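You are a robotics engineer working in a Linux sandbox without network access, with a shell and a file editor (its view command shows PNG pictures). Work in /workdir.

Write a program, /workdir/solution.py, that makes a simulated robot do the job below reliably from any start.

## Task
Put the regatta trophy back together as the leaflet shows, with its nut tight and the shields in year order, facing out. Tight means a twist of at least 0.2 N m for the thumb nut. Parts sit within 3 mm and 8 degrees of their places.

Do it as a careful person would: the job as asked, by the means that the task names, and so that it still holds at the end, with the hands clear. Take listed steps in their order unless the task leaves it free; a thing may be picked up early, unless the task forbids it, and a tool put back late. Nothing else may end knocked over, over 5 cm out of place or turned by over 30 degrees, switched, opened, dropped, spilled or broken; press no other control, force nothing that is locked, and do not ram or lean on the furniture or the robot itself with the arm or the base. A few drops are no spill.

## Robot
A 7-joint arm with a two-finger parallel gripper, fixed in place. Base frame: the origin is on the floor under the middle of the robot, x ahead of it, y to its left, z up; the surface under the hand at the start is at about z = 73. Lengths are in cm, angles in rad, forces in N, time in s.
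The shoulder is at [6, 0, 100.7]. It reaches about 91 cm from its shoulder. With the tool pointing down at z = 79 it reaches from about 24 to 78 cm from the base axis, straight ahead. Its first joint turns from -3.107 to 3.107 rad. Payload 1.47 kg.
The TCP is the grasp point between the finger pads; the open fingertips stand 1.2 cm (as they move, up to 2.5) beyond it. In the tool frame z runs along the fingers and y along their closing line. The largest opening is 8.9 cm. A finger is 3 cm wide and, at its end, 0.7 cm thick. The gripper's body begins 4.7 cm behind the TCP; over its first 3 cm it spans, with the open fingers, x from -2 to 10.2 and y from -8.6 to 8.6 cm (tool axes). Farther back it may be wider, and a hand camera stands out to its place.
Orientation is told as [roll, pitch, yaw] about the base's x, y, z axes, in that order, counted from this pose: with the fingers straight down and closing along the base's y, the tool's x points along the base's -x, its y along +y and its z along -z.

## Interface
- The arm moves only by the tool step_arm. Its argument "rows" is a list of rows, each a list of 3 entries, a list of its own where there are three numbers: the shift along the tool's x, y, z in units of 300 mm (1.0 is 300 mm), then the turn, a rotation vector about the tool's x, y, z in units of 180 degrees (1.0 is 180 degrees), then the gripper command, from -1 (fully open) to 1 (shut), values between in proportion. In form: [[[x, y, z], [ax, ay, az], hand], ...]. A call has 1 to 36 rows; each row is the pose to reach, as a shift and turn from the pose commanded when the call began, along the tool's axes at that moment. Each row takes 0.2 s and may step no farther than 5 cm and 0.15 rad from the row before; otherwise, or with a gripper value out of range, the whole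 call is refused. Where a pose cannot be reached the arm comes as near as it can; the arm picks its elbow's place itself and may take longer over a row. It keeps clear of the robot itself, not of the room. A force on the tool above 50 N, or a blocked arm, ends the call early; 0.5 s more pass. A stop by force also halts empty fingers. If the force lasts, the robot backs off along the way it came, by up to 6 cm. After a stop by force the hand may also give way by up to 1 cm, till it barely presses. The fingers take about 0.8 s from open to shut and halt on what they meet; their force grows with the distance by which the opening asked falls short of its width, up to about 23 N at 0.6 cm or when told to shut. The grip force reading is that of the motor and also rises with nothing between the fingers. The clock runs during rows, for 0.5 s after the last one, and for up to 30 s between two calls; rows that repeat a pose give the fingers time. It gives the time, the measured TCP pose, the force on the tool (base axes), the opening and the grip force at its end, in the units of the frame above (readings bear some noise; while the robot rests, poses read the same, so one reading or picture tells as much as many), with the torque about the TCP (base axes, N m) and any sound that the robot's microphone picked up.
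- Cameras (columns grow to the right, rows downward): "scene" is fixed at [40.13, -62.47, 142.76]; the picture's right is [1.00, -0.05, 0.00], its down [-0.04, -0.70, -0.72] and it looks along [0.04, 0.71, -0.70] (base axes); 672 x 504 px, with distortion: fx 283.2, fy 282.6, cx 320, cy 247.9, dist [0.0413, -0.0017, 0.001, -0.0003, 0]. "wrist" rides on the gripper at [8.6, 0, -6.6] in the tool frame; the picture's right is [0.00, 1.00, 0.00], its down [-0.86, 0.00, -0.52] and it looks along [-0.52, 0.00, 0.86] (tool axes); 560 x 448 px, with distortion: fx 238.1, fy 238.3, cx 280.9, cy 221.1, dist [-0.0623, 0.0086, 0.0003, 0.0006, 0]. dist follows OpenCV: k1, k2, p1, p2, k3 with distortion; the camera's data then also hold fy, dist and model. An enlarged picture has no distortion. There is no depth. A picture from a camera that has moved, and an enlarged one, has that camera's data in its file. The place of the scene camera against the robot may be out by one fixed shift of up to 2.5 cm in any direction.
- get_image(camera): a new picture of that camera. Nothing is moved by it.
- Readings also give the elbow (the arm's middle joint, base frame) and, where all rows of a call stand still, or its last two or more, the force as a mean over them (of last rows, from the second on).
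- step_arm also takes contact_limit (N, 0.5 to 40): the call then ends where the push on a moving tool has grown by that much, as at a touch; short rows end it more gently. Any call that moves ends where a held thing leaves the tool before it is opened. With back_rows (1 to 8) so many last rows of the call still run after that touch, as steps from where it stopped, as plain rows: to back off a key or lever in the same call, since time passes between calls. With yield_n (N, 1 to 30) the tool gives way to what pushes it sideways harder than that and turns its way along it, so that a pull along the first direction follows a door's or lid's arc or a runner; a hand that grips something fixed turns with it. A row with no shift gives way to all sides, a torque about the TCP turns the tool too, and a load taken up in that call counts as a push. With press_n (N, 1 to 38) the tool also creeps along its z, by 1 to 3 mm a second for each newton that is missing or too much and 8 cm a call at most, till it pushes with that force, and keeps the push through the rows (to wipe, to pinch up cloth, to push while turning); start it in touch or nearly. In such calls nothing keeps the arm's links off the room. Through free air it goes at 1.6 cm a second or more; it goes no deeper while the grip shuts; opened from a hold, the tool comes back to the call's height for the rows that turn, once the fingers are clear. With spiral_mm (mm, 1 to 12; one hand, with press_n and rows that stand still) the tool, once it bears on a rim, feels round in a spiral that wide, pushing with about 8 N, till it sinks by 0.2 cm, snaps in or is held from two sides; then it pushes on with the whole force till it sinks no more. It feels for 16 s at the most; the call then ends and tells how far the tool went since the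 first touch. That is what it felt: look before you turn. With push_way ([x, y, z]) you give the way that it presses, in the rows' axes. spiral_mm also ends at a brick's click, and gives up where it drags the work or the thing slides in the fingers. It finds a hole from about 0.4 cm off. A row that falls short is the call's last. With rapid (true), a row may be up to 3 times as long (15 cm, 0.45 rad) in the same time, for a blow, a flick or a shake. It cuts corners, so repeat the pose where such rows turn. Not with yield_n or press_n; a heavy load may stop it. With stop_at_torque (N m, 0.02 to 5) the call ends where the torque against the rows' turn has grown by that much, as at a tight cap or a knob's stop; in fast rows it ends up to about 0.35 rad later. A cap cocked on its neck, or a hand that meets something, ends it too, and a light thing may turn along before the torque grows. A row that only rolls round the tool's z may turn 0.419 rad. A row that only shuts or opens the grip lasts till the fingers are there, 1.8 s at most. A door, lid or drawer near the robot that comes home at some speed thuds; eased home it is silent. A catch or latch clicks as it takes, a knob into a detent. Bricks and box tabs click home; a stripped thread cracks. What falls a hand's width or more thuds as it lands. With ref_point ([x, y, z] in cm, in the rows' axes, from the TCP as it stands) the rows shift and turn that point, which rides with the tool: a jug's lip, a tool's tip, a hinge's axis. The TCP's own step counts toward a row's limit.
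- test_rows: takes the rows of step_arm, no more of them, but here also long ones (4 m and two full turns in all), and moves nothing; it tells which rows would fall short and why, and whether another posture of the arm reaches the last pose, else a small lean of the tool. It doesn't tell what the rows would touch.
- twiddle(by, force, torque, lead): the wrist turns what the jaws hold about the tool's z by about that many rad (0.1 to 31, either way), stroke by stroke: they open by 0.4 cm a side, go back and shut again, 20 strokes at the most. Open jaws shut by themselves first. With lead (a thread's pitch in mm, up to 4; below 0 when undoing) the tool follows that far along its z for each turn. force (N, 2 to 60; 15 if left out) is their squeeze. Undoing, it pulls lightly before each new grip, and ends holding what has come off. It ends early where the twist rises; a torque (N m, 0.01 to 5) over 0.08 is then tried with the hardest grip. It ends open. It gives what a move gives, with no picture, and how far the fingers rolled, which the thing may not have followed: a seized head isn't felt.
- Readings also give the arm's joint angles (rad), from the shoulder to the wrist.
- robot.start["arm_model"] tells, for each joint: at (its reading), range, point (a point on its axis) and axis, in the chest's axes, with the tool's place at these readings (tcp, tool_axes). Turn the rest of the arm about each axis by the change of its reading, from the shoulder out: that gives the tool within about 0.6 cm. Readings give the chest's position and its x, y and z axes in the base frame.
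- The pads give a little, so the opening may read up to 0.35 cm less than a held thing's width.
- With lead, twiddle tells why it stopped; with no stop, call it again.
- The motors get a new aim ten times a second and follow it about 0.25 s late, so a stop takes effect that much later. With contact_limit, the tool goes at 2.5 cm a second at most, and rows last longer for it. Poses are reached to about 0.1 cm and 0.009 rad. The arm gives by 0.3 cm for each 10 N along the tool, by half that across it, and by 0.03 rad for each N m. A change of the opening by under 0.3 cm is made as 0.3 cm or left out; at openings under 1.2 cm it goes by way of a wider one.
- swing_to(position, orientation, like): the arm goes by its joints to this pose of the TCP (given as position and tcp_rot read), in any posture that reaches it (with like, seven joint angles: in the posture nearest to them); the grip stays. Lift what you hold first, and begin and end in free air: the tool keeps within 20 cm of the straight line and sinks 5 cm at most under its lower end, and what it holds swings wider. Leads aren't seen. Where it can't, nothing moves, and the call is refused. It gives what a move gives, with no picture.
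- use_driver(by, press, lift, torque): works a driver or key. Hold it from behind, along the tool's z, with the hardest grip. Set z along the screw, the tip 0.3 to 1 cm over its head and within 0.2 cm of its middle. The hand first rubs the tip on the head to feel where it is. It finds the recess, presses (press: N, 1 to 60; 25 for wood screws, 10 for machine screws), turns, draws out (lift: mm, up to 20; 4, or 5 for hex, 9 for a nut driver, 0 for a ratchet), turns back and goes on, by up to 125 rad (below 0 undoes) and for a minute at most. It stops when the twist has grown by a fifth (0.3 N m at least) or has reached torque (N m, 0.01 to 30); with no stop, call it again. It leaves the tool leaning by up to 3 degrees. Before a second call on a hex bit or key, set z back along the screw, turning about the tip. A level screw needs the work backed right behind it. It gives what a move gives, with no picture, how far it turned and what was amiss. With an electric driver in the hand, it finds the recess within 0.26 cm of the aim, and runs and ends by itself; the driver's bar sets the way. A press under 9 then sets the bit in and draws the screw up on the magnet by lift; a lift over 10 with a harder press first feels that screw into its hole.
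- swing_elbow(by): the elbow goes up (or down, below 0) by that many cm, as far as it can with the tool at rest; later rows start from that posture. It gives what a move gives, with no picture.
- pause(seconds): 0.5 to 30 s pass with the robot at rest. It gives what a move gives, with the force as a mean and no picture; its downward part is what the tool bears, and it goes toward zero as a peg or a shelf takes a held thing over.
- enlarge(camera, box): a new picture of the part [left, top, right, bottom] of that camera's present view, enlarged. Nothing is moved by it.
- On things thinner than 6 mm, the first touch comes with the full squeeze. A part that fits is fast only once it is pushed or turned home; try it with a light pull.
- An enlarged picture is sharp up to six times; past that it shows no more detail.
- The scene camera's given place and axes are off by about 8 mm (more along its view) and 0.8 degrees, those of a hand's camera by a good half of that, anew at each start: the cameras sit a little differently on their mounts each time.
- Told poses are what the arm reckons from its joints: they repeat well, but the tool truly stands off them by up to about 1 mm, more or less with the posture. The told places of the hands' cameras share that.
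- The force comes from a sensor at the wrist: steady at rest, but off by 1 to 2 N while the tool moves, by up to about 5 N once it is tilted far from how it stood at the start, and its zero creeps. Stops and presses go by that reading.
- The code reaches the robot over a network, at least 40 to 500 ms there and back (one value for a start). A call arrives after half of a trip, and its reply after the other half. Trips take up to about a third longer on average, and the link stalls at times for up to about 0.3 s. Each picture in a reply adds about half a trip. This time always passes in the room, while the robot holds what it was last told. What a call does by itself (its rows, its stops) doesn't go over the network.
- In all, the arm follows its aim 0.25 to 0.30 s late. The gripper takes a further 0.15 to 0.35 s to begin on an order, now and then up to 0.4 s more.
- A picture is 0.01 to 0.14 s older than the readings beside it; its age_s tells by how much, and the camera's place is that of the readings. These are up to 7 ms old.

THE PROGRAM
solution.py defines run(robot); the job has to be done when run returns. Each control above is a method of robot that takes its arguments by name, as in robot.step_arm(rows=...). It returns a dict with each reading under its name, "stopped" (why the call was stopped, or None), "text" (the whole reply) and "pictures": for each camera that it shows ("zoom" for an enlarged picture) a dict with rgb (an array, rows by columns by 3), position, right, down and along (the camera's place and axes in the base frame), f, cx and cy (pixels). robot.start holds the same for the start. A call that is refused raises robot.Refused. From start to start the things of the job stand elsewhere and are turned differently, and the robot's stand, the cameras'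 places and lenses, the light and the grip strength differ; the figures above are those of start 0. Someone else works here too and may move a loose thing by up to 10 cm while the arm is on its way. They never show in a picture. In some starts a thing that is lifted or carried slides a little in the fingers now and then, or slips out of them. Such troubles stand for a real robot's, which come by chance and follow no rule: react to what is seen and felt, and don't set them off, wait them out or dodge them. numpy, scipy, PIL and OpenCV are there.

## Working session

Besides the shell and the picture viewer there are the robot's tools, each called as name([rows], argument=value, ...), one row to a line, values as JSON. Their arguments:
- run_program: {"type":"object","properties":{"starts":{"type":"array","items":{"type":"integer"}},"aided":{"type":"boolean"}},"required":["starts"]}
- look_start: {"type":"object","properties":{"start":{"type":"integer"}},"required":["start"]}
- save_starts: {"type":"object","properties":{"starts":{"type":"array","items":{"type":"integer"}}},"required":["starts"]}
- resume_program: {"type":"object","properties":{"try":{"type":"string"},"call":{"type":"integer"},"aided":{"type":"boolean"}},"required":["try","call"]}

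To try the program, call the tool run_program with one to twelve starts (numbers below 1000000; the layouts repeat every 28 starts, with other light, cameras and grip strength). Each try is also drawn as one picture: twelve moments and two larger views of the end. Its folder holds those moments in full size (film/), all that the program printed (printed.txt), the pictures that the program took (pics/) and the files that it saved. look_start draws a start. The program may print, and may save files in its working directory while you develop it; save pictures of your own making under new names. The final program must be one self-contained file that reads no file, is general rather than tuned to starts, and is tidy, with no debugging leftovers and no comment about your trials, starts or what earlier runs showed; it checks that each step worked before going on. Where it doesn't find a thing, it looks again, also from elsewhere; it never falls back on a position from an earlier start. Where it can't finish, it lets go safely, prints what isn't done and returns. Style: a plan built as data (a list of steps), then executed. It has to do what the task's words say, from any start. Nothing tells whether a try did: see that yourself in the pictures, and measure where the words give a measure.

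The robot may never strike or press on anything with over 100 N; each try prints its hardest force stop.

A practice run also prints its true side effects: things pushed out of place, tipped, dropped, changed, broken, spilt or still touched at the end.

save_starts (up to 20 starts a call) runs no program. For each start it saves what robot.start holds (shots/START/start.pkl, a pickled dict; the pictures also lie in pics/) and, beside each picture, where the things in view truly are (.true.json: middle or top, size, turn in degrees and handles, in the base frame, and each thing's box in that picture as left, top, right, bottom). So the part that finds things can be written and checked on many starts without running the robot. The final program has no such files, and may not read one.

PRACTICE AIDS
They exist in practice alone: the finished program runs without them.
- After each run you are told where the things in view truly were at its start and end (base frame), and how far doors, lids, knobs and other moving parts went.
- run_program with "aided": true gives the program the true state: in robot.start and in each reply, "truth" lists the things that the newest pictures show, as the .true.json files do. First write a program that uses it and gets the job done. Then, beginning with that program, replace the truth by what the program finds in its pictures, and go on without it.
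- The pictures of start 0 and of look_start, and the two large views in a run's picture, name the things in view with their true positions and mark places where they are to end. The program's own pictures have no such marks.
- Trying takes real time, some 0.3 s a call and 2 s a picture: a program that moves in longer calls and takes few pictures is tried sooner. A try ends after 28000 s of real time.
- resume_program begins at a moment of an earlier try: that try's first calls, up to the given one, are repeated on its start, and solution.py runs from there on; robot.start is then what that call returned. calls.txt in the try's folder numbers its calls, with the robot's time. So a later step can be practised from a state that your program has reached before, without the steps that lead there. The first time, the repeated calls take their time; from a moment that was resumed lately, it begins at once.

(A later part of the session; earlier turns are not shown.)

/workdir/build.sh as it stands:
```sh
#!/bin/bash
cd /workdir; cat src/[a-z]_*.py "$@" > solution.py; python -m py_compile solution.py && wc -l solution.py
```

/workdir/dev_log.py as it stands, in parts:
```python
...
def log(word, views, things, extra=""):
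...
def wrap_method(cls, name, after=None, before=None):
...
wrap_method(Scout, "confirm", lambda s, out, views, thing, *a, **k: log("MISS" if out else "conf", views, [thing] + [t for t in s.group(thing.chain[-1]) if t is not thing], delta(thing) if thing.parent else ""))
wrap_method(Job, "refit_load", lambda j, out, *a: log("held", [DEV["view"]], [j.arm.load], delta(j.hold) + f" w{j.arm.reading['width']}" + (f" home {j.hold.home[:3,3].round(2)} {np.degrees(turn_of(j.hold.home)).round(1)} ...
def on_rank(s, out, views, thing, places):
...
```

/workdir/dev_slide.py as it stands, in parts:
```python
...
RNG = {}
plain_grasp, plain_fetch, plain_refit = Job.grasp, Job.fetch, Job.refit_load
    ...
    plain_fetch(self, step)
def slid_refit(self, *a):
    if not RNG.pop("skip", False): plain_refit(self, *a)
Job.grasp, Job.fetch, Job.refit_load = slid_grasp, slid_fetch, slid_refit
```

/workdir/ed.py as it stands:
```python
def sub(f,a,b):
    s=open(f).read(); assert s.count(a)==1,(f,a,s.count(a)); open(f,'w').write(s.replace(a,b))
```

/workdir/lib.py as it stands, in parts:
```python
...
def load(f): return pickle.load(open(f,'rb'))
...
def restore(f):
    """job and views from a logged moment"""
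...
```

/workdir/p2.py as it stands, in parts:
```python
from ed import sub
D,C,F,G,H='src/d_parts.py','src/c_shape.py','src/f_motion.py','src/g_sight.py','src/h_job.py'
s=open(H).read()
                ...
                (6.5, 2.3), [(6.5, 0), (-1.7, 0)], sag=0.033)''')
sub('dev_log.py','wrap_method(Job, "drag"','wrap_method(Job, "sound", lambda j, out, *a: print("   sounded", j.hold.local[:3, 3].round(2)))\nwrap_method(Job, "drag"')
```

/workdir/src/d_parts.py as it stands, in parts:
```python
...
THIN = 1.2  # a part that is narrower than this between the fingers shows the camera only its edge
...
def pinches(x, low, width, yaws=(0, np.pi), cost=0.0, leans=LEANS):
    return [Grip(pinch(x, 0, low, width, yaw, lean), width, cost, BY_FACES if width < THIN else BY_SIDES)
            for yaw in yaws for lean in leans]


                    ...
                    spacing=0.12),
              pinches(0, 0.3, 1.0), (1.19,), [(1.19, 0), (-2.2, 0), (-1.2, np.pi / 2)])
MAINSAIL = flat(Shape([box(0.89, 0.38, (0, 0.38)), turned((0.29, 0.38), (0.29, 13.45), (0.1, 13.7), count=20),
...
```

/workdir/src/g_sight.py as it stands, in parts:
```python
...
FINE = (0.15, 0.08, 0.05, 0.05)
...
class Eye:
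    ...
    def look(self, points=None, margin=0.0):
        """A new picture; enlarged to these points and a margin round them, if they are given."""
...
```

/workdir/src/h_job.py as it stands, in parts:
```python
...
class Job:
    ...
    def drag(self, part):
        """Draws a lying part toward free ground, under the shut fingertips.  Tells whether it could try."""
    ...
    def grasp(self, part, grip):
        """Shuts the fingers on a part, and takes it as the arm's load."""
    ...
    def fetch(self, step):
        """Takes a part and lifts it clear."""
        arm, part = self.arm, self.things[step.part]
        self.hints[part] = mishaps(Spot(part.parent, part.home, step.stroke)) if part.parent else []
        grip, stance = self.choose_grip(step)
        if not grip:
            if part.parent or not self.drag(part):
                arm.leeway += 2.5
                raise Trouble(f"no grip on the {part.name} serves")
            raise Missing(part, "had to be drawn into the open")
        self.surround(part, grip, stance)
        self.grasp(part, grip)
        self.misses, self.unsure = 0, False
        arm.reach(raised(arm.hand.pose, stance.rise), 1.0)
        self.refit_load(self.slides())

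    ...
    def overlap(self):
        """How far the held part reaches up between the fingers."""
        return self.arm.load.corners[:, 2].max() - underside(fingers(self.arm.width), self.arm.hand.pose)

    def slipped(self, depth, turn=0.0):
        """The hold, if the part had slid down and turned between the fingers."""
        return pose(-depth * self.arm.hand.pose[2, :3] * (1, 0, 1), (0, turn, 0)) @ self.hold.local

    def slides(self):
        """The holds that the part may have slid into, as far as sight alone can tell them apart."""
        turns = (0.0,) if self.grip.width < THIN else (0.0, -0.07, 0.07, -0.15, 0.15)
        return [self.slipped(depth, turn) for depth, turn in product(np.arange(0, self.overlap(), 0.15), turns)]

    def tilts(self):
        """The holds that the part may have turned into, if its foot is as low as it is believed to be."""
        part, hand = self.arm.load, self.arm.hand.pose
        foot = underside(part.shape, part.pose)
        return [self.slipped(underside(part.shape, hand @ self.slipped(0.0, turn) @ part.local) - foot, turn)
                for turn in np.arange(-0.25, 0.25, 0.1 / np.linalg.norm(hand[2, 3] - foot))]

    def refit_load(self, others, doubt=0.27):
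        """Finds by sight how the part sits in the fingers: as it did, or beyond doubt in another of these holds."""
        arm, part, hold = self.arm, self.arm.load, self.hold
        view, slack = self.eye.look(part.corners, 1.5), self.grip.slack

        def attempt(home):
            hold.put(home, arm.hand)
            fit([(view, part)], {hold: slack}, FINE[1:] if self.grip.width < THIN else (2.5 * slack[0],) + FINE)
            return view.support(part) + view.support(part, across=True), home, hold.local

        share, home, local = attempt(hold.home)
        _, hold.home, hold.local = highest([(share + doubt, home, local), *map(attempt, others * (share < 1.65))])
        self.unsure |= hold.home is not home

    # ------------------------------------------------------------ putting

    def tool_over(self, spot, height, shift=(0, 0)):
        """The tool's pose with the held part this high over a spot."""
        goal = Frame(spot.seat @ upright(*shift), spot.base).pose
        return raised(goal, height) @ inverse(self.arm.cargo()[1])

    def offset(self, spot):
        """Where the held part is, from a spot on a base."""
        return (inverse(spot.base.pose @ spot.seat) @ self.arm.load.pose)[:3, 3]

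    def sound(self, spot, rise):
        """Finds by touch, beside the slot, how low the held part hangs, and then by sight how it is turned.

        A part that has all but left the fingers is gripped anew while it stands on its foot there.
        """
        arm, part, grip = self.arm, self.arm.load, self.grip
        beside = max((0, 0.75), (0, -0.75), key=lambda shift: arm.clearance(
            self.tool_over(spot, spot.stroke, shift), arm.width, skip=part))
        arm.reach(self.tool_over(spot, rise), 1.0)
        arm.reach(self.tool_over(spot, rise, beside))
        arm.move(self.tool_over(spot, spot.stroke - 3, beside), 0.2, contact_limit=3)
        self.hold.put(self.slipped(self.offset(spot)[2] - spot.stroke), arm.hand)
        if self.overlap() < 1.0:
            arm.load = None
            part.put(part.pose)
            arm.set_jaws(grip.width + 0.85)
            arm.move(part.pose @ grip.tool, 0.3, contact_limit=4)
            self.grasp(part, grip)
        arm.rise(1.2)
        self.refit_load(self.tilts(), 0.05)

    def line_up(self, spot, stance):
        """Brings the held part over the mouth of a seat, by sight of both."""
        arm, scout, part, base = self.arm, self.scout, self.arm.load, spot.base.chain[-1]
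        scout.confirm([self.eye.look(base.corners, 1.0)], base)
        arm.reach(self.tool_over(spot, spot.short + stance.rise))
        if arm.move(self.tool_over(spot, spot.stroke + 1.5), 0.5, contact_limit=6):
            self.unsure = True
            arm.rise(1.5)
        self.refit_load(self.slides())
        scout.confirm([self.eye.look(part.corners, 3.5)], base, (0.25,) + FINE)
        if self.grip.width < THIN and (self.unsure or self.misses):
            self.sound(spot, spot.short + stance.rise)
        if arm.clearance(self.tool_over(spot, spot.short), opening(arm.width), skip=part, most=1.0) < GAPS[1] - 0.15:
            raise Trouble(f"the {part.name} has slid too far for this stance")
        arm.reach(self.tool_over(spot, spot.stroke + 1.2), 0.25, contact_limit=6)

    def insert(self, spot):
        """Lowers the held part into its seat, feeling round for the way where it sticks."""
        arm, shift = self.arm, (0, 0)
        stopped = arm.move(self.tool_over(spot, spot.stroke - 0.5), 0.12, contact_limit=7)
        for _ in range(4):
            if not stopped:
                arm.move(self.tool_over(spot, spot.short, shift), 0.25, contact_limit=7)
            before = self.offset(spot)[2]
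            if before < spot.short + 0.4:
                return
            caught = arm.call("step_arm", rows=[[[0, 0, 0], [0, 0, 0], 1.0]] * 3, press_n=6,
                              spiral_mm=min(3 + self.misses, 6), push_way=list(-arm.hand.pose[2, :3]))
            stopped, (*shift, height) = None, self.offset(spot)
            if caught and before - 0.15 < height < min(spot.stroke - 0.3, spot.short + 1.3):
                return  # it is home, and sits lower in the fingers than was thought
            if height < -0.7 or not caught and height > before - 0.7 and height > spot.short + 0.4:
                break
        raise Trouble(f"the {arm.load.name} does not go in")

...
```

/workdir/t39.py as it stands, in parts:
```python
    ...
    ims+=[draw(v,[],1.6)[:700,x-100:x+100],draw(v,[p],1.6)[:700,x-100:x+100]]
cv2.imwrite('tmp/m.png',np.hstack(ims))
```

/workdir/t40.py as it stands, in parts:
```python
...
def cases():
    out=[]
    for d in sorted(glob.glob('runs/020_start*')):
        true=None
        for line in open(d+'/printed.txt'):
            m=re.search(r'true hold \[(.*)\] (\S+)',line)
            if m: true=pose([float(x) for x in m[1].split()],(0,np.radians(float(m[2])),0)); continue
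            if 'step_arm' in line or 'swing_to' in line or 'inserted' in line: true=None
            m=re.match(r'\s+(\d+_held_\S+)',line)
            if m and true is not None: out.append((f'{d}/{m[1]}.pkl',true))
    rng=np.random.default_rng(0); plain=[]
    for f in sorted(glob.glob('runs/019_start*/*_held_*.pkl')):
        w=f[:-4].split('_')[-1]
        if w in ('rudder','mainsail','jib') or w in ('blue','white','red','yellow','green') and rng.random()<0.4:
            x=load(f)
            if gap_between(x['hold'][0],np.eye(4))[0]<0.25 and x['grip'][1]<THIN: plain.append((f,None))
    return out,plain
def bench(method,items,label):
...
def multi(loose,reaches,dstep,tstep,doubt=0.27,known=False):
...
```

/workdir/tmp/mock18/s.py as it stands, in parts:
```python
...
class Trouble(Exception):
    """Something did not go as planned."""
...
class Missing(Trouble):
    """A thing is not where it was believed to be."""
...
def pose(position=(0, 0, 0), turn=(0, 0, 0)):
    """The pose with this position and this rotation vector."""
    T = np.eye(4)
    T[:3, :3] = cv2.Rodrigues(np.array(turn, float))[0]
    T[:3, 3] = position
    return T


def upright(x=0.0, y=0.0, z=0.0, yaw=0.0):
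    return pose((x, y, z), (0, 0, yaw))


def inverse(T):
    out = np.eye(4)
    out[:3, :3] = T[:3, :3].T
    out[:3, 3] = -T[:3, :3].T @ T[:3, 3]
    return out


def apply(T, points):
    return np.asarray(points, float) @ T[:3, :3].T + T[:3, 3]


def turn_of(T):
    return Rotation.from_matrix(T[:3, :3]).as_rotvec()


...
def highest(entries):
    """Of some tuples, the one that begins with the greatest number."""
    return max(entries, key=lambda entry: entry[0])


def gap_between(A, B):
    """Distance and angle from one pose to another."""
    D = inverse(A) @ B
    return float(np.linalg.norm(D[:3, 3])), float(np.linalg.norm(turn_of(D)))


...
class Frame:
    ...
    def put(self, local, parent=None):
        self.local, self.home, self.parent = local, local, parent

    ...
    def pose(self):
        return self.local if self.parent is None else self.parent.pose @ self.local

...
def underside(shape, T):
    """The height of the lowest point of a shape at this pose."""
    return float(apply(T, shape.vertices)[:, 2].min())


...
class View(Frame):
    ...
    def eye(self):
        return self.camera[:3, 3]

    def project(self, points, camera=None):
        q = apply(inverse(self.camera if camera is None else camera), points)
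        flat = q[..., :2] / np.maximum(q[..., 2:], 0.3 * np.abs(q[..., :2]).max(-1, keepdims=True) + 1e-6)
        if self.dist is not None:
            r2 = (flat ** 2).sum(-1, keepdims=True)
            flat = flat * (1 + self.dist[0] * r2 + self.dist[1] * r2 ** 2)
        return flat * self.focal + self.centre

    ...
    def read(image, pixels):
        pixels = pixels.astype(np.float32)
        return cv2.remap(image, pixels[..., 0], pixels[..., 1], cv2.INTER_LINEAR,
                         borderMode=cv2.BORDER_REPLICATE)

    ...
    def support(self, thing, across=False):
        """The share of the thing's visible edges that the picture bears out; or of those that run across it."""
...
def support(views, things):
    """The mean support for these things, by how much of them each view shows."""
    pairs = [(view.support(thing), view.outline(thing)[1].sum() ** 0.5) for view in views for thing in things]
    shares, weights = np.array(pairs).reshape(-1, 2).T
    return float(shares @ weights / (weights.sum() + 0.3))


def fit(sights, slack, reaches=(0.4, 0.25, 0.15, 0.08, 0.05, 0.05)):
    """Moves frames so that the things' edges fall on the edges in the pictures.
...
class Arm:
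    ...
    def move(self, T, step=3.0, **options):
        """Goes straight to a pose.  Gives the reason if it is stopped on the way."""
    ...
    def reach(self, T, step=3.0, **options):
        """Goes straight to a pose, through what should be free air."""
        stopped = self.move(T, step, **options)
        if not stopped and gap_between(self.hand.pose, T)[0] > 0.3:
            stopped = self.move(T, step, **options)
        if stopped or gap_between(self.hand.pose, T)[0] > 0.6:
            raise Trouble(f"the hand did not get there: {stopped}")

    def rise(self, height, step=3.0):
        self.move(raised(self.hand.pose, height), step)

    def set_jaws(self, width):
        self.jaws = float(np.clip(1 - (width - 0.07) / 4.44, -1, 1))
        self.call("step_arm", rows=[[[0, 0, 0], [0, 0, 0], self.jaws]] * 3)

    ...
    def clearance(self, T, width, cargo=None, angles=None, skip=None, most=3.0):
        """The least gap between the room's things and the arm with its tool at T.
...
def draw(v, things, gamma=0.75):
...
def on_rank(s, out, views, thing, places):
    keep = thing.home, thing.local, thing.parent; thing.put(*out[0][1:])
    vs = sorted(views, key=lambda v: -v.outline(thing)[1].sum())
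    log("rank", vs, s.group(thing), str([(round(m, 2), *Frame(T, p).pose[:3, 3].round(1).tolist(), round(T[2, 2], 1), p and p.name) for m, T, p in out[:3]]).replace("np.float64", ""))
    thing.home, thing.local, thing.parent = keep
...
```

```bash
cd /workdir && cat > t41.py <<'E'
from t40 import *
slid_,_=cases(); ims=[]
for f,true in slid_:
    if not any(k in f for k in ('rudder','mainsail','jib')): continue
    job,vs=restore(f); p=job.arm.load; hold=job.hold; hand=job.arm.hand; v=vs[0]; true=true.copy(); true[1,3]=0; foot=(0,0,p.shape.vertices[:,2].min())
    P=hand.pose@true@p.local
    def rep():
        e=apply(inverse(P),apply(p.pose,foot))-foot; return f'{v.support(p):.2f}+{v.support(p,True):.2f} e{e[[0,2]].round(1)} {np.degrees(turn_of(inverse(P)@p.pose)[1]):.0f}'
    hold.put(true,hand); s=job.grip.slack; fit([(v,p)],{hold:(0.08,s[1],0.08,s[3],0.02,s[5])},(0.15,0.08,0.05,0.05)); a=rep()
    px=v.project(p.corners); x=int(np.median(px[:,0])*1.6); im1=draw(v,[p],1.6)[:700,x-65:x+65]
    hold.put(np.eye(4),hand); multi((0.08,0.025),(0.15,0.08,0.05,0.05),0.2,0.06)(job,v,0); b=rep()
    print(f[9:-4],'true',true[[0,2],3],round(np.degrees(turn_of(true)[1])),'| from truth',a,'| found',b)
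    e=apply(inverse(P),apply(p.pose,foot))-foot
    if np.abs(e).max()>0.3: ims+=[im1,draw(v,[p],1.6)[:700,x-65:x+65]]
cv2.imwrite('tmp/m.png',np.hstack(ims[:12]))
E
python t41.py
```

```text
start11/098_held_rudder true [-0.    0.52] -4 | from truth 0.89+0.76 e[-0.1 -0.1] 0 | found 0.91+0.79 e[-0.5 -0.2] 4
start11/105_held_mainsail true [-0.12  0.4 ] -5 | from truth 0.83+0.44 e[ 0. -0.] -0 | found 0.84+0.65 e[-0.   0.2] 1
start11/114_held_jib true [0.04 2.6 ] 0 | from truth 0.91+0.76 e[0.1 0. ] -0 | found 0.91+0.76 e[ 0.1 -0. ] -0
start11/116_held_jib true [0.04 2.6 ] 0 | from truth 0.95+0.63 e[0. 0.] -0 | found 0.95+0.63 e[-0.1  0. ] 0
start18/110_held_mainsail true [-0.13  0.3 ] -3 | from truth 0.71+0.51 e[-0.1  0. ] 0 | found 0.70+0.36 e[0.8 0.2] -3
start20/101_held_rudder true [0.02 0.45] -3 | from truth 0.91+0.80 e[-0.1  0. ] 0 | found 0.91+0.80 e[-0.1  0. ] 0
start20/103_held_rudder true [0.02 0.45] -3 | from truth 0.90+0.76 e[-0.1  0. ] 0 | found 0.90+0.77 e[-0.2  0. ] 1
start20/109_held_mainsail true [0.05 2.37] 0 | from truth 0.79+0.44 e[-0.1  0. ] 0 | found 0.71+0.59 e[1.2 1.2] -6
start20/111_held_mainsail true [0.05 2.37] 0 | from truth 0.75+0.43 e[-0.1  0. ] 0 | found 0.69+0.55 e[1.2 1.4] -6
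start20/118_held_jib true [-0.52  2.03] 0 | from truth 0.86+0.60 e[-0.  0.] -0 | found 0.87+0.67 e[-0.1 -0.1] -0
start21/111_held_rudder true [-0.07  0.65] -7 | from truth 0.71+0.40 e[-0.1 -0. ] 1 | found 0.78+0.65 e[ 0.1 -0.4] -0
start23/103_held_rudder true [-0.03  0.47] 2 | from truth 0.86+0.63 e[-0.2 -0. ] 2 | found 0.90+0.75 e[-0.6 -0.1] 4
start4/102_held_rudder true [0.   1.04] 0 | from truth 0.86+0.64 e[-0.2 -0. ] 1 | found 0.90+0.80 e[-0.1  0. ] -0
start4/124_held_jib true [0.11 0.72] 5 | from truth 0.55+0.05 e[-0. -0.] 0 | found 0.65+0.48 e[-0.8  0.7] 5
```

View /workdir/tmp/m.png

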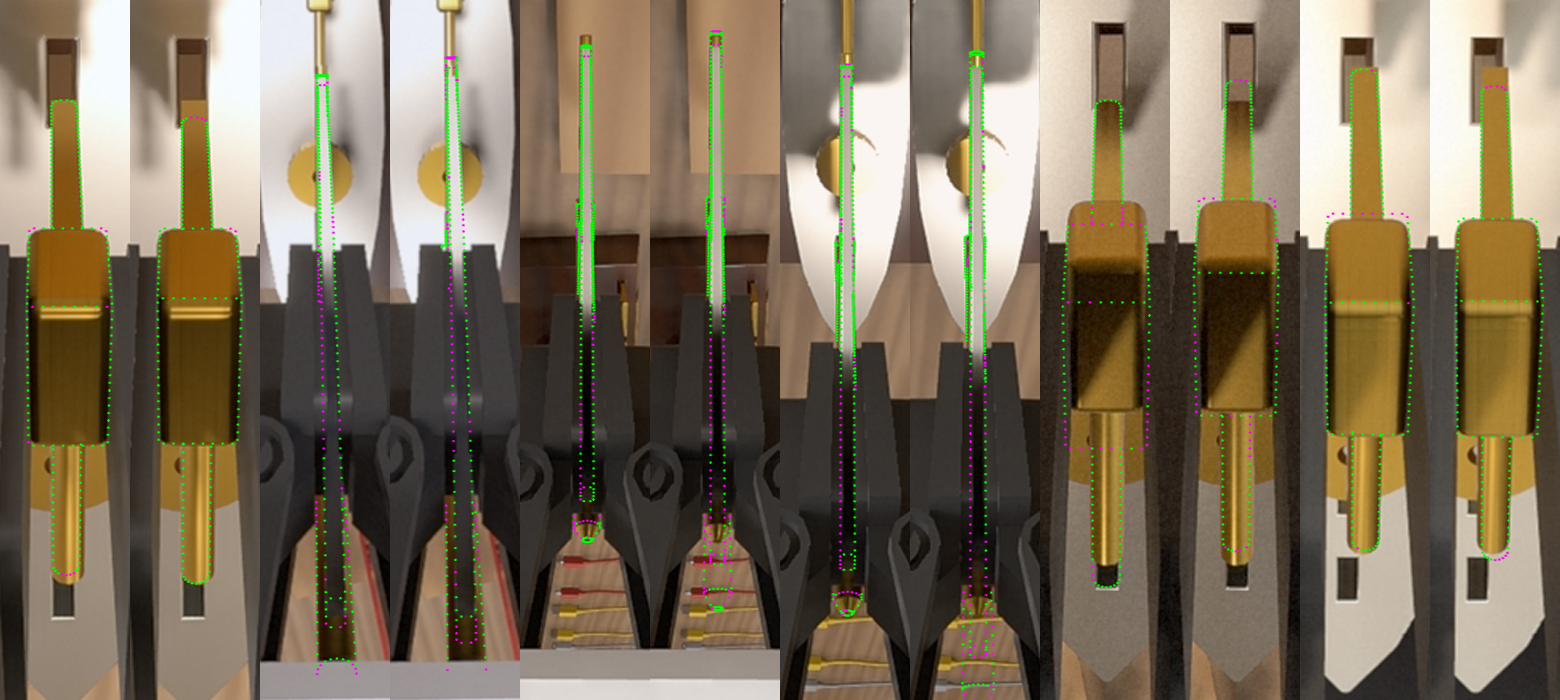

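```bash
cd /workdir && python - <<'E'
from ed import sub
J='src/h_job.py'
s=open(J).read()
a=s.index('    def slides(self):'); b=s.index('    # ------------------------------------------------------------ putting')
s=s[:a]+'''    def slides(self):
        """The holds that the part may have slid and turned into."""
        return [self.slipped(depth, turn) for depth in np.arange(0, self.overlap(), 0.2)
                for turn in (0.0, -0.06, 0.06, -0.13, 0.13) if depth < 1.2 or not turn]

    def tilts(self):
        """The holds that the part may have turned into, if its foot is as low as it is believed to be."""
        part, hand = self.arm.load, self.arm.hand.pose
        foot = underside(part.shape, part.pose)
        return [self.slipped(underside(part.shape, hand @ self.slipped(0.0, turn) @ part.local) - foot, turn)
                for turn in np.arange(-0.25, 0.25, 0.1 / (hand[2, 3] - foot))]

    def shifts(self):
        """The holds that the part may be in, if it is upright and as low as it is believed to be."""
        return [self.hold.local @ self.arm.load.local @ upright(x) @ inverse(self.arm.load.local)
                for x in np.arange(-1, 1, 0.1)]

    def refit_load(self, others, doubt=0.27, play=3.0):
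        """Finds by sight how the part sits in the fingers: as it did, or beyond doubt near one of the other holds."""
        arm, part, hold = self.arm, self.arm.load, self.hold
        view, home = self.eye.look(part.corners, 1.5), hold.home

        def attempt(start, turning=play):
            hold.put(start, arm.hand)
            slack = np.multiply(self.grip.slack, (1, 1, 1, 1, turning, 1))
            fit([(view, part)], {hold: slack}, (2.5 * slack[0],) + FINE[1:])
            return view.support(part) + view.support(part, across=True), hold.local, hold.local

        share, _, local = attempt(home, 1.0)
        _, hold.home, hold.local = highest([(share + doubt, home, local), *map(attempt, others * (share < 1.65))])
        self.unsure |= hold.home is not home

'''+s[b:]
a=s.index('    def sound(self, spot, rise):'); b=s.index('    def line_up(self, spot, stance):')
s=s[:a]+'''    def sound(self, spot, rise):
        """Finds by touch, beside the slot, how low the held part hangs, and then by sight where its foot is.

        A stubby part, or one that has all but left the fingers, is gripped anew while it stands there.
        """
        arm, part, grip = self.arm, self.arm.load, self.grip
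        beside = max((0, 0.75), (0, -0.75), key=lambda shift: arm.clearance(
            self.tool_over(spot, spot.stroke, shift), arm.width, skip=part))
        arm.reach(self.tool_over(spot, rise), 1.0)
        arm.reach(self.tool_over(spot, rise, beside))
        arm.move(self.tool_over(spot, spot.stroke - 3, beside), 0.2, contact_limit=3)
        self.hold.put(self.slipped(self.offset(spot)[2] - spot.stroke), arm.hand)
        anew = part.shape.radius < 5 or self.overlap() < 1
        if anew:
            arm.load = None
            part.put(part.pose)
            arm.set_jaws(grip.width + 0.85)
            arm.move(part.pose @ grip.tool, 0.3, contact_limit=4)
            self.grasp(part, grip)
        arm.rise(1.2)
        self.refit_load(self.shifts() if anew else self.tilts(), doubt=0.05, play=1.0)

'''+s[b:]
open(J,'w').write(s)
sub(J,'''            if before < spot.short + 0.4:
                return
''','''            if before < spot.short + 0.4:
                return
            if before > spot.stroke + 0.3 and self.grip.width < THIN:
                break  # it hangs lower than was thought
''')
sub(J,'''            if part.parent or not self.drag(part):
                arm.leeway += 2.5
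                raise Trouble(f"no grip on the {part.name} serves")
            raise Missing(part, "had to be drawn into the open")
''','''            if part.parent is None and self.drag(part):
                raise Missing(part, "had to be drawn into the open")
            arm.leeway += 2.5
            raise Missing(part, "offers no grip")
''')
sub('src/d_parts.py','pinches(0, 0.3, 1.0), (1.19,), [(1.19, 0), (-2.2, 0), (-1.2, np.pi / 2)])','pinches(0, 0.3, 1.0) + pinches(0, 0.6, 1.0, cost=0.6),\n              (1.19,), [(1.19, 0), (-2.2, 0), (-1.2, np.pi / 2)])')
sub('dev_log.py','wrap_method(Job, "refit_load", lambda j, out, *a: log(','wrap_method(Job, "refit_load", lambda j, out, *a, **k: log(')
sub('dev_slide.py','''def slid_refit(self, *a):
    if not RNG.pop("skip", False): plain_refit(self, *a)''','''def slid_refit(self, *a, **k):
    if not RNG.pop("skip", False) or k: plain_refit(self, *a, **k)''')
E
cat > t42.py <<'E'
from t40 import *
slid_,plain=cases(); k=int(sys.argv[1])
bench(lambda job,v,g: job.refit_load(job.slides()),(slid_,plain)[k],'now')
if k==0:
    out=[]
    for f in sorted(glob.glob('runs/020_start*/*_held_*.pkl')):
        job,vs=restore(f); p=job.arm.load
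        if not p or job.grip.width<THIN: continue
        job.eye.look=lambda *a: vs[0]; old=job.hold.local.copy(); job.hold.local=job.hold.home; job.refit_load(job.slides()); out.append((round(gap_between(old,job.hold.local)[0],2),f[9:-4]))
    print(len(out),sorted(out)[-4:])
E
(python t42.py 0 > tmp/b0.txt 2>&1 & python t42.py 1 > tmp/b1.txt 2>&1; wait); cat tmp/b0.txt tmp/b1.txt
```

```text
now jib 3/4 (unsure 3, bad&sure 1) mainsail 2/4 (unsure 3, bad&sure 1) rudder 2/6 (unsure 5, bad&sure 1) shield 31/33 (unsure 30, bad&sure 2) 0.8s
74 [(0.01, 'start20/089_held_hull'), (0.01, 'start21/037_held_red'), (0.01, 'start21/091_held_sea'), (0.02, 'start21/098_held_hull')]
now jib 15/15 (unsure 0, bad&sure 0) mainsail 18/18 (unsure 0, bad&sure 0) rudder 17/17 (unsure 0, bad&sure 0) shield 37/37 (unsure 0, bad&sure 0) 0.6s
```

```bash
cd /workdir && ./build.sh dev_log.py dev_slide.py && cat > sum.sh <<'E'
#!/bin/bash
# sum.sh RUN: one block per start
for d in runs/$1_start*; do echo "== ${d#runs/}"; grep -h "faked\|sounded\|trying\|REFUSED\|Stop\|Not done\|together\|Traceback\|spiral\|drag" $d/printed.txt | sed 's/step_arm c [0-9]* .*spiral stopped.*sank.*/S+/; s/step_arm c [0-9]* .*spiral.*/S-/; s/overlap left.*//; s/faked slide//; s/; trying again//; s/sounded.*/snd/' | cut -c1-90 | tr '\n' '|' | sed 's/  */ /g'; echo; done
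E
chmod +x sum.sh
```

```text
1944 solution.py
```

run_program(starts=[21,23,0,17,24,27], aided=true)

```text
start 21: the program ran to its end; ended at 1054 s after 555 calls; force stops 0; side effects: none; picture: runs/021_start21/film.png
truly, at the start (base frame, cm): trophy plinth middle [38.7, 47.5, 80.2], turned 142.0 degrees; round tier middle [18.7, 67.1, 73.9], turned 144.0 degrees; bell foot middle [23.7, 57.7, 73.8], turned -4.0 degrees; column middle [17.4, 54.6, 74.3], turned -116.0 degrees; sea disc middle [19.5, 44.4, 73.6], turned 166.0 degrees; boat hull middle [5.7, 55.5, 74.3], turned -50.0 degrees; mainsail middle [57.0, 28.9, 83.0], turned -33.0 degrees; jib sail middle [66.4, 22.9, 81.3], turned -33.0 degrees; rudder middle [57.5, 21.5, 76.2], turned -33.0 degrees; year shield middle [47.8, 15.0, 76.0], turned -40.0 degrees; year shield middle [34.9, 25.7, 76.0], turned -40.0 degrees; year shield middle [52.1, 11.4, 76.0], turned -40.0 degrees; year shield middle [43.5, 18.5, 76.0], turned -40.0 degrees; year shield middle [39.2, 22.1, 76.0], turned -40.0 degrees; thumb nut middle [27.6, 65.3, 73.7], turned -174.0 degrees
truly, at the end (base frame, cm): trophy plinth middle [38.7, 47.5, 80.2], turned 142.0 degrees; round tier middle [18.7, 67.1, 73.9], turned 144.0 degrees; bell foot middle [23.7, 57.7, 73.8], turned -4.0 degrees; column middle [17.4, 54.6, 74.3], turned -116.0 degrees; sea disc middle [19.5, 44.4, 73.6], turned 166.0 degrees; boat hull middle [5.7, 55.5, 74.3], turned -50.0 degrees; mainsail middle [57.0, 28.9, 83.0], turned -33.0 degrees; jib sail middle [66.4, 22.9, 81.3], turned -33.0 degrees; rudder middle [57.5, 21.5, 76.2], turned -33.0 degrees; year shield middle [48.2, 46.0, 77.4], turned 142.0 degrees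; year shield middle [44.8, 48.6, 77.4], turned 142.0 degrees; year shield middle [41.4, 51.1, 77.4], turned 142.0 degrees; year shield middle [44.8, 36.4, 75.2], turned 52.0 degrees; year shield middle [39.2, 22.1, 76.0], turned -40.0 degrees; thumb nut middle [27.6, 65.3, 73.7], turned -174.0 degrees; leaflet middle [54.7, 58.6, 86.3], turned -44.0 degrees

start 23: the program ran to its end; ended at 1035 s after 549 calls; force stops 0; side effects: none; picture: runs/021_start23/film.png
truly, at the start (base frame, cm): trophy plinth middle [52.6, 12.4, 80.2], turned 3.0 degrees; round tier middle [49.0, 25.0, 73.9], turned -9.0 degrees; bell foot middle [57.7, 44.2, 73.8], turned -147.0 degrees; column middle [32.0, 44.0, 74.3], turned -15.0 degrees; sea disc middle [46.0, 36.4, 73.6], turned -103.0 degrees; boat hull middle [34.2, 19.9, 74.3], turned -83.0 degrees; mainsail middle [53.3, -14.9, 83.0], turned -102.0 degrees; jib sail middle [51.0, -25.8, 81.3], turned -102.0 degrees; rudder middle [46.5, -18.0, 76.2], turned -102.0 degrees; year shield middle [35.1, -20.2, 76.0], turned -90.0 degrees; year shield middle [35.1, -3.4, 76.0], turned -90.0 degrees; year shield middle [35.1, -25.8, 76.0], turned -90.0 degrees; year shield middle [35.1, -14.6, 76.0], turned -90.0 degrees; year shield middle [35.1, -9.0, 76.0], turned -90.0 degrees; thumb nut middle [56.6, 28.1, 73.7], turned 156.0 degrees; sail block middle [49.5, -18.4, 75.2], turned -102.0 degrees
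truly, at the end (base frame, cm): trophy plinth middle [52.6, 12.4, 80.2], turned 3.0 degrees; round tier middle [52.5, 13.1, 77.3], turned 106.0 degrees; bell foot middle [52.6, 13.0, 79.0], turned -83.0 degrees; column middle [52.6, 13.1, 81.1], turned 55.0 degrees; sea disc middle [52.6, 13.0, 83.0], turned -146.0 degrees; boat hull middle [51.8, 13.1, 84.9], turned 3.0 degrees; mainsail middle [53.5, 13.2, 91.8], turned 3.0 degrees; jib sail middle [45.5, 12.7, 90.1], turned 3.0 degrees; rudder middle [58.9, 13.4, 85.0], turned 3.0 degrees; year shield middle [44.5, 7.6, 77.4], turned 3.0 degrees; year shield middle [48.6, 7.7, 77.4], turned 3.0 degrees; year shield middle [52.9, 8.0, 77.4], turned 3.0 degrees; year shield middle [57.0, 8.1, 77.4], turned 3.0 degrees; year shield middle [61.2, 8.3, 77.4], turned 3.0 degrees; thumb nut middle [52.6, 13.1, 86.9], turned -47.0 degrees; leaflet middle [75.6, 7.0, 86.3], turned -90.0 degrees

start 0: the program ran to its end; ended at 1249 s after 592 calls; force stops 0; side effects: none; picture: runs/021_start0/film.png
truly, at the start (base frame, cm): trophy plinth middle [42.7, 42.8, 80.2], turned -39.0 degrees; round tier middle [7.6, 68.8, 73.9], turned -159.0 degrees; bell foot middle [26.3, 52.3, 73.8], turned 2.0 degrees; column middle [27.1, 69.0, 74.3], turned 176.0 degrees; sea disc middle [20.4, 57.8, 73.6], turned 65.0 degrees; boat hull middle [17.5, 46.0, 74.3], turned -44.0 degrees; mainsail middle [60.6, 30.3, 83.0], turned -51.0 degrees; jib sail middle [67.5, 21.6, 81.3], turned -51.0 degrees; rudder middle [58.6, 23.1, 76.2], turned -51.0 degrees; year shield middle [45.1, 14.7, 76.0], turned -48.0 degrees; year shield middle [33.9, 27.2, 76.0], turned -48.0 degrees; year shield middle [48.8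, 10.5, 76.0], turned -48.0 degrees; year shield middle [41.3, 18.9, 76.0], turned -48.0 degrees; year shield middle [37.6, 23.1, 76.0], turned -48.0 degrees; thumb nut middle [28.0, 31.0, 73.7], turned 101.0 degrees; shield strip middle [41.3, 18.9, 74.0], turned -48.0 degrees
truly, at the end (base frame, cm): trophy plinth middle [42.7, 42.8, 80.2], turned -39.0 degrees; round tier middle [43.1, 43.4, 77.3], turned 117.0 degrees; bell foot middle [43.1, 43.4, 79.0], turned -60.0 degrees; column middle [43.1, 43.4, 81.1], turned -111.0 degrees; sea disc middle [43.1, 43.4, 83.0], turned 96.0 degrees; boat hull middle [42.5, 43.9, 84.9], turned -39.0 degrees; mainsail middle [43.9, 42.9, 91.8], turned -39.0 degrees; jib sail middle [37.7, 47.9, 90.1], turned -38.0 degrees; rudder middle [48.1, 39.4, 85.0], turned -39.0 degrees; year shield middle [33.4, 44.8, 77.4], turned -39.0 degrees; year shield middle [36.6, 41.9, 77.4], turned -38.0 degrees; year shield middle [39.8, 39.3, 77.4], turned -38.0 degrees; year shield middle [43.1, 36.7, 77.4], turned -40.0 degrees; year shield middle [46.4, 34.1, 77.4], turned -39.0 degrees; thumb nut middle [43.2, 43.4, 86.9], turned -121.0 degrees; shield strip middle [41.3, 18.9, 74.0], turned -48.0 degrees

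start 17: the program ran to its end; ended at 1278 s after 679 calls; force stops 0; side effects: none; picture: runs/021_start17/film.png
truly, at the start (base frame, cm): trophy plinth middle [50.7, 44.8, 80.2], turned -46.0 degrees; round tier middle [33.1, 61.6, 73.9], turned 43.0 degrees; bell foot middle [34.8, 39.0, 73.8], turned -175.0 degrees; column middle [29.7, 32.2, 74.3], turned 134.0 degrees; sea disc middle [11.7, 62.5, 73.6], turned 9.0 degrees; boat hull middle [20.5, 46.4, 74.3], turned -58.0 degrees; mainsail middle [64.9, 30.2, 83.0], turned -27.0 degrees; jib sail middle [74.8, 25.2, 81.3], turned -27.0 degrees; rudder middle [66.0, 22.9, 76.2], turned -27.0 degrees; year shield middle [51.0, 17.0, 76.0], turned -59.0 degrees; year shield middle [42.5, 31.4, 76.0], turned -59.0 degrees; year shield middle [53.8, 12.2, 76.0], turned -59.0 degrees; year shield middle [48.2, 21.8, 76.0], turned -59.0 degrees; year shield middle [45.3, 26.6, 76.0], turned -59.0 degrees; thumb nut middle [21.2, 73.3, 73.7], turned -169.0 degrees
truly, at the end (base frame, cm): trophy plinth middle [50.7, 44.8, 80.2], turned -46.0 degrees; round tier middle [51.2, 45.3, 77.3], turned -26.0 degrees; bell foot middle [51.2, 45.3, 79.0], turned -85.0 degrees; column middle [51.2, 45.3, 81.1], turned -159.0 degrees; sea disc middle [51.3, 45.2, 83.0], turned -150.0 degrees; boat hull middle [50.7, 45.9, 84.9], turned -46.0 degrees; mainsail middle [51.9, 44.6, 91.8], turned -46.0 degrees; jib sail middle [46.4, 50.4, 90.1], turned -46.0 degrees; rudder middle [55.7, 40.7, 85.0], turned -45.0 degrees; year shield middle [41.7, 47.6, 77.4], turned -45.0 degrees; year shield middle [44.7, 44.7, 77.4], turned -46.0 degrees; year shield middle [47.6, 41.7, 77.4], turned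 -46.0 degrees; year shield middle [50.4, 38.5, 77.4], turned -46.0 degrees; year shield middle [53.5, 35.7, 77.4], turned -46.0 degrees; thumb nut middle [51.3, 45.3, 86.9], turned 35.0 degrees; leaflet middle [62.6, 58.4, 86.3], turned -45.0 degrees

start 24: the program ran to its end; ended at 1194 s after 610 calls; force stops 0; side effects: none; picture: runs/021_start24/film.png
truly, at the start (base frame, cm): trophy plinth middle [32.3, 47.9, 80.2], turned -47.0 degrees; round tier middle [13.2, 61.5, 73.9], turned 83.0 degrees; bell foot middle [5.9, 72.7, 73.8], turned -71.0 degrees; column middle [9.8, 34.5, 74.3], turned -8.0 degrees; sea disc middle [0.3, 63.5, 73.6], turned 71.0 degrees; boat hull middle [10.5, 46.4, 74.3], turned -52.0 degrees; mainsail middle [47.3, 30.4, 83.0], turned -72.0 degrees; jib sail middle [50.8, 19.9, 81.3], turned -72.0 degrees; rudder middle [43.0, 24.4, 76.2], turned -72.0 degrees; year shield middle [33.7, 13.5, 76.0], turned -50.0 degrees; year shield middle [22.8, 26.3, 76.0], turned -50.0 degrees; year shield middle [37.3, 9.2, 76.0], turned -50.0 degrees; year shield middle [30.1, 17.8, 76.0], turned -50.0 degrees; year shield middle [26.5, 22.0, 76.0], turned -50.0 degrees; thumb nut middle [19.3, 74.8, 73.7], turned -139.0 degrees; leaflet middle [44.4, 62.0, 86.3], turned -45.0 degrees
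truly, at the end (base frame, cm): trophy plinth middle [32.3, 47.9, 80.2], turned -46.0 degrees; round tier middle [32.8, 48.4, 77.3], turned 61.0 degrees; bell foot middle [32.8, 48.4, 79.0], turned -92.0 degrees; column middle [32.9, 48.4, 81.1], turned -10.0 degrees; sea disc middle [32.9, 48.4, 83.0], turned 92.0 degrees; boat hull middle [32.2, 49.0, 84.9], turned -47.0 degrees; mainsail middle [33.3, 47.6, 91.8], turned -47.0 degrees; jib sail middle [28.0, 53.5, 90.1], turned -47.0 degrees; rudder middle [37.2, 43.8, 85.0], turned -47.0 degrees; year shield middle [23.3, 50.9, 77.4], turned -47.0 degrees; year shield middle [26.3, 47.9, 77.4], turned -46.0 degrees; year shield middle [29.1, 44.8, 77.4], turned -47.0 degrees; year shield middle [32.1, 41.9, 77.4], turned -46.0 degrees; year shield middle [34.9, 38.7, 77.4], turned -46.0 degrees; thumb nut middle [32.9, 48.4, 86.9], turned -48.0 degrees; leaflet middle [44.4, 62.0, 86.3], turned -45.0 degrees

start 27: the program ran to its end; ended at 1040 s after 546 calls; force stops 0; side effects: none; picture: runs/021_start27/film.png
truly, at the start (base frame, cm): trophy plinth middle [50.8, 41.4, 80.2], turned -47.0 degrees; round tier middle [11.4, 65.5, 73.9], turned -143.0 degrees; bell foot middle [27.6, 67.5, 73.8], turned 20.0 degrees; column middle [39.7, 55.3, 74.3], turned -70.0 degrees; sea disc middle [23.3, 59.8, 73.6], turned 16.0 degrees; boat hull middle [17.3, 45.6, 74.3], turned -47.0 degrees; mainsail middle [67.3, 27.9, 83.0], turned -46.0 degrees; jib sail middle [75.0, 19.9, 81.3], turned -46.0 degrees; rudder middle [66.0, 20.5, 76.2], turned -46.0 degrees; year shield middle [53.0, 21.6, 76.0], turned -42.0 degrees; year shield middle [40.6, 32.8, 76.0], turned -42.0 degrees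; year shield middle [57.2, 17.8, 76.0], turned -42.0 degrees; year shield middle [48.9, 25.3, 76.0], turned -42.0 degrees; year shield middle [44.7, 29.1, 76.0], turned -42.0 degrees; thumb nut middle [34.3, 51.8, 73.7], turned 163.0 degrees; shield strip middle [48.9, 25.3, 74.0], turned -42.0 degrees
truly, at the end (base frame, cm): trophy plinth middle [50.8, 41.4, 80.2], turned -47.0 degrees; round tier middle [51.3, 42.0, 77.3], turned 127.0 degrees; bell foot middle [51.3, 41.9, 79.0], turned -138.0 degrees; column middle [51.3, 41.9, 81.1], turned -49.0 degrees; sea disc middle [51.4, 41.9, 83.0], turned 15.0 degrees; boat hull middle [50.9, 42.5, 84.9], turned -47.0 degrees; mainsail middle [52.1, 41.3, 91.8], turned -47.0 degrees; jib sail middle [46.6, 47.1, 90.1], turned -47.0 degrees; rudder middle [55.7, 37.3, 85.0], turned -47.0 degrees; year shield middle [41.9, 44.5, 77.4], turned -47.0 degrees; year shield middle [44.7, 41.5, 77.4], turned -47.0 degrees; year shield middle [47.5, 38.4, 77.4], turned -47.0 degrees; year shield middle [50.4, 35.3, 77.4], turned -46.0 degrees; year shield middle [53.3, 32.2, 77.4], turned -46.0 degrees; thumb nut middle [51.3, 41.9, 86.9], turned 70.0 degrees; shield strip middle [48.9, 25.3, 74.0], turned -42.0 degrees
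```

```bash
cd /workdir && ./sum.sh 021
```

```text
== 021_start0
 ## 1.94 turn 0.0 | snd| ## 0.65 turn 6.9 |the white shield has slipped out of the fingers| ## 2.23 turn 0.0 | snd| ## 2.11 turn 0.0 | snd| S+| ## 0.56 turn -2.4 | snd| ## 0.68 turn 7.0 | snd| ## 2.05 turn 0.0 | snd| ## 0.37 turn 7.6 |the jib has slipped out of the fingers|the jib does not go in| snd|The trophy is together.|
== 021_start17
the pictures of the plinth do not agree|the pictures of the plinth do not agree|the plinth is not in sight|the block is not in sight| ## 1.96 turn 0.0 | snd| ## 0.32 turn -7.6 | snd| ## 0.49 turn -7.4 | snd| ## 0.54 turn 7.0 | snd| ## 1.96 turn 0.0 | snd| ## 0.36 turn 3.2 | snd| ## 2.37 turn 0.0 | snd| ## 0.37 turn -3.0 | S-|the jib does not go in| snd|The trophy is together.|
== 021_start21
 ## 1.89 turn 0.0 | snd| ## 1.82 turn 0.0 | snd| ## 2.50 turn 0.0 | snd| ## 2.07 turn 0.0 |the yellow shield has slipped out of the fingers|the yellow shield is not between the fingers|the yellow shield is not between the fingers|the yellow shield is not between the fingers|the yellow shield is not between the fingers|the yellow shield is not between the fingers|the yellow shield is not between the fingers|the yellow shield is not between the fingers|the yellow shield is not between the fingers|the yellow shield is not between the fingers|the yellow shield is not between the fingers|the yellow shield is not between the fingers|Stopping: too many attempts to slot the yellow shield have failed.|Not done: yellow shield, green shield, round tier, bell foot, column, sea disc, hull, thum|
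== 021_start23
 ## 1.95 turn 0.0 | snd| ## 2.10 turn 0.0 | snd| S+| ## 0.42 turn 2.9 | snd| ## 0.51 turn 4.3 | snd| ## 0.33 turn -3.4 | snd| ## 0.49 turn -2.3 | snd| ## 0.45 turn 4.7 | snd| ## 2.42 turn 0.0 | snd|The trophy is together.|
== 021_start24
 ## 1.80 turn 0.0 | snd| ## 2.40 turn 0.0 | snd| ## 1.93 turn 0.0 | snd| S+| ## 2.06 turn 0.0 |the yellow shield does not go in| snd| S+| ## 0.33 turn 8.1 | snd| S+| ## 0.29 turn 0.0 | snd| S+| ## 2.42 turn 0.0 | snd| S+| ## 2.63 turn 0.0 | snd|The trophy is together.|
== 021_start27
 ## 0.58 turn 6.9 | snd| ## 0.54 turn 2.5 | snd| S+| ## 0.45 turn -7.8 | snd| ## 0.51 turn -2.8 | snd| ## 0.45 turn -9.1 | snd| ## 0.54 turn 0.0 | snd| S+| ## 0.38 turn 9.2 | snd| ## 2.21 turn 0.0 | snd|The trophy is together.|
```

```bash
cd /workdir && awk '/yellow shield has slipped/{f=1} f' runs/021_start21/printed.txt | cut -c1-230 | sed 's/np.float64//g' | head -16; echo; head -22 runs/021_start17/printed.txt | cut -c1-200
```

```text
the yellow shield has slipped out of the fingers; trying again
  038_rank_yellow c 204 [0.77, 0.73] [(0.81, 38.1, 53.5, 77.1, (1.0), 'plinth'), (0.64, 43.5, 18.8, 75.8, (0.9), 'strip'), (0.63, 38.1, 53.6, 77.0, (1.0), 'plinth')] true-off [ 3.5 -2.2 -0.7]
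  039_rank_yellow c 212 [0.58, 0.63] [(0.63, 38.1, 53.6, 77.0, (1.0), 'plinth'), (0.62, 38.1, 53.6, 76.8, (1.0), 'plinth'), (0.61, 38.3, 53.9, 76.7, (1.0), 'plinth')] true-off [ 3.3 -2.5 -0.6]
  single_out yellow shield True [37.9 53.7 77.1] [-0.01 -0.01  1.  ]
yellow shield c 212 t 407.2 cpu 54
  grip w 0.4 lean 1 cost 0.04 rise 4.5 [ 1.   0.6  0.   1.5 -0.   1.  -1.5]
   centre [ 8.73  0.   -6.76] bias [-0.05 -0.02 -0.02]
  040_conf_yellow c 219 [0.72, 0.82] [-0.02 -0.06 -0.  ] [-2.8 -0.  -1.5] true-off [ 3.3 -2.5 -0.6]
  041_conf_yellow c 222 [0.76, 0.78] [-0.03 -0.09 -0.  ] [-2.8 -0.  -1. ] true-off [ 3.3 -2.6 -0.7]
the yellow shield is not between the fingers; trying again
  042_rank_yellow c 234 [0.71, 0.79] [(0.76, 38.0, 53.6, 77.6, (1.0), 'plinth'), (0.72, 38.0, 53.6, 77.0, (1.0), 'plinth'), (0.64, 38.3, 53.9, 77.7, (1.0), 'plinth')] true-off [ 3.4 -2.5 -1.2]
  043_rank_yellow c 242 [0.59, 0.72] [(0.64, 38.0, 53.7, 77.0, (1.0), 'plinth'), (0.63, 38.1, 53.6, 77.5, (1.0), 'plinth'), (0.61, 38.2, 54.0, 77.2, (1.0), 'plinth')] true-off [ 3.4 -2.6 -0.6]
  single_out yellow shield True [37.9 53.7 77. ] [ 0.01 -0.    1.  ]
yellow shield c 242 t 463.4 cpu 60
  grip w 0.4 lean 1 cost 0.2 rise 6.0 [ 1.   0.6  0.   1.5  0.   1.  -1.5]
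   centre [ 8.73  0.   -6.76] bias [-0.01 -0.02 -0.01]

  001_rank_plinth c 23 [0.56] [(0.61, 51.3, 44.6, 73.0, (1.0), None), (0.58, 51.5, 44.8, 73.0, (1.0), None), (0.49, 49.3, 43.0, 73.0, (1.0), None)] true-off [-0.6  0.2 -0. ]
  002_rank_leaflet c 23 [0.88] [(0.88, 62.5, 58.4, 73.0, (1.0), None), (0.6, 66.6, -28.7, 73.0, (1.0), None), (0.58, 55.4, -41.5, 73.0, (1.0), None)]
  003_rank_block c 23 [0.89] [(0.84, 67.2, 25.8, 73.0, (1.0), None), (0.5, 67.1, 25.9, 73.0, (1.0), None), (0.42, 65.7, 23.9, 73.0, (1.0), None)]
  calibrated the pictures of the plinth do not agree [-0.15  0.2  -0.58] [-0.2 -0.   0.4] c 47
the pictures of the plinth do not agree; trying again
  004_rank_plinth c 72 [0.85] [(0.86, 50.3, 44.9, 73.0, (1.0), None), (0.65, 51.2, 45.8, 73.0, (1.0), None), (0.54, 52.4, 8.0, 73.0, (1.0), None)] true-off [ 0.4 -0.1 -0. ]
  005_rank_leaflet c 72 [0.59] [(0.6, 47.7, 45.5, 73.0, (1.0), None), (0.54, 40.1, 26.2, 73.0, (1.0), None), (0.53, 41.9, 25.6, 73.0, (1.0), None)]
  006_rank_block c 72 [0.77] [(0.78, 66.9, 26.1, 73.0, (1.0), None), (0.45, 66.8, 26.2, 73.0, (1.0), None), (0.42, 62.1, 48.4, 73.0, (1.0), None)]
  calibrated the pictures of the plinth do not agree [ 0.05  0.01 -0.39] [-0.2  0.3  0. ] c 72
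the pictures of the plinth do not agree; trying again
  007_rank_plinth c 74 [0.0] [(0.0, -34.9, -79.8, 73.0, (1.0), None), (0.0, -32.2, -79.8, 73.0, (1.0), None), (0.0, -34.9, -79.8, 73.0, (1.0), None)]
the plinth is not in sight; trying again
  008_rank_plinth c 80 [0.53] [(0.53, 57.3, -24.1, 73.0, (1.0), None), (0.49, 57.3, -24.2, 73.0, (1.0), None), (0.46, 64.0, -8.0, 73.0, (1.0), None)] true-off [-6.6 68.9 -0. ]
  009_rank_leaflet c 80 [0.73] [(0.73, 56.2, -47.1, 73.0, (1.0), None), (0.73, 51.3, -42.6, 73.0, (1.0), None), (0.67, 45.9, -36.7, 73.0, (1.0), None)]
  010_rank_block c 80 [0.2] [(0.44, 6.6, 1.5, 73.0, (1.0), None), (0.43, 77.8, -63.6, 73.0, (1.0), None), (0.4, 6.7, 1.7, 73.0, (1.0), None)]
the block is not in sight; trying again
  011_rank_plinth c 98 [0.87] [(0.87, 50.9, 45.0, 73.0, (1.0), None), (0.63, 51.3, 44.7, 73.0, (1.0), None), (0.48, 49.2, 42.8, 73.0, (1.0), None)] true-off [-0.2 -0.2 -0. ]
  012_rank_leaflet c 98 [0.87] [(0.87, 62.2, 58.6, 73.0, (1.0), None), (0.54, -6.1, 73.6, 73.0, (1.0), None), (0.53, -11.1, 78.6, 73.0, (1.0), None)]
  013_rank_block c 98 [0.88] [(0.83, 67.2, 25.8, 73.0, (1.0), None), (0.49, 67.1, 26.0, 73.0, (1.0), None), (0.44, 91.9, 45.2, 73.0, (1.0), None)]
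  calibrated None [ 0.25  0.35 -0.46] [-0.2  0.1  0.3] c 122
  014_rank_strip c 122 [0.87] [(0.83, 48.2, 21.8, 73.0, (1.0), None), (0.83, 48.2, 21.8, 73.0, (1.0), None), (0.43, 49.4, 7.1, 73.0, (1.0), None)]
  015_rank_strip c 130 [0.92] [(0.87, 48.1, 21.8, 73.0, (1.0), None), (0.87, 48.1, 21.8, 73.0, (1.0), None), (0.2, 49.4, 7.3, 73.0, (1.0), None)] true-off [0.1 0.  0. ]
```

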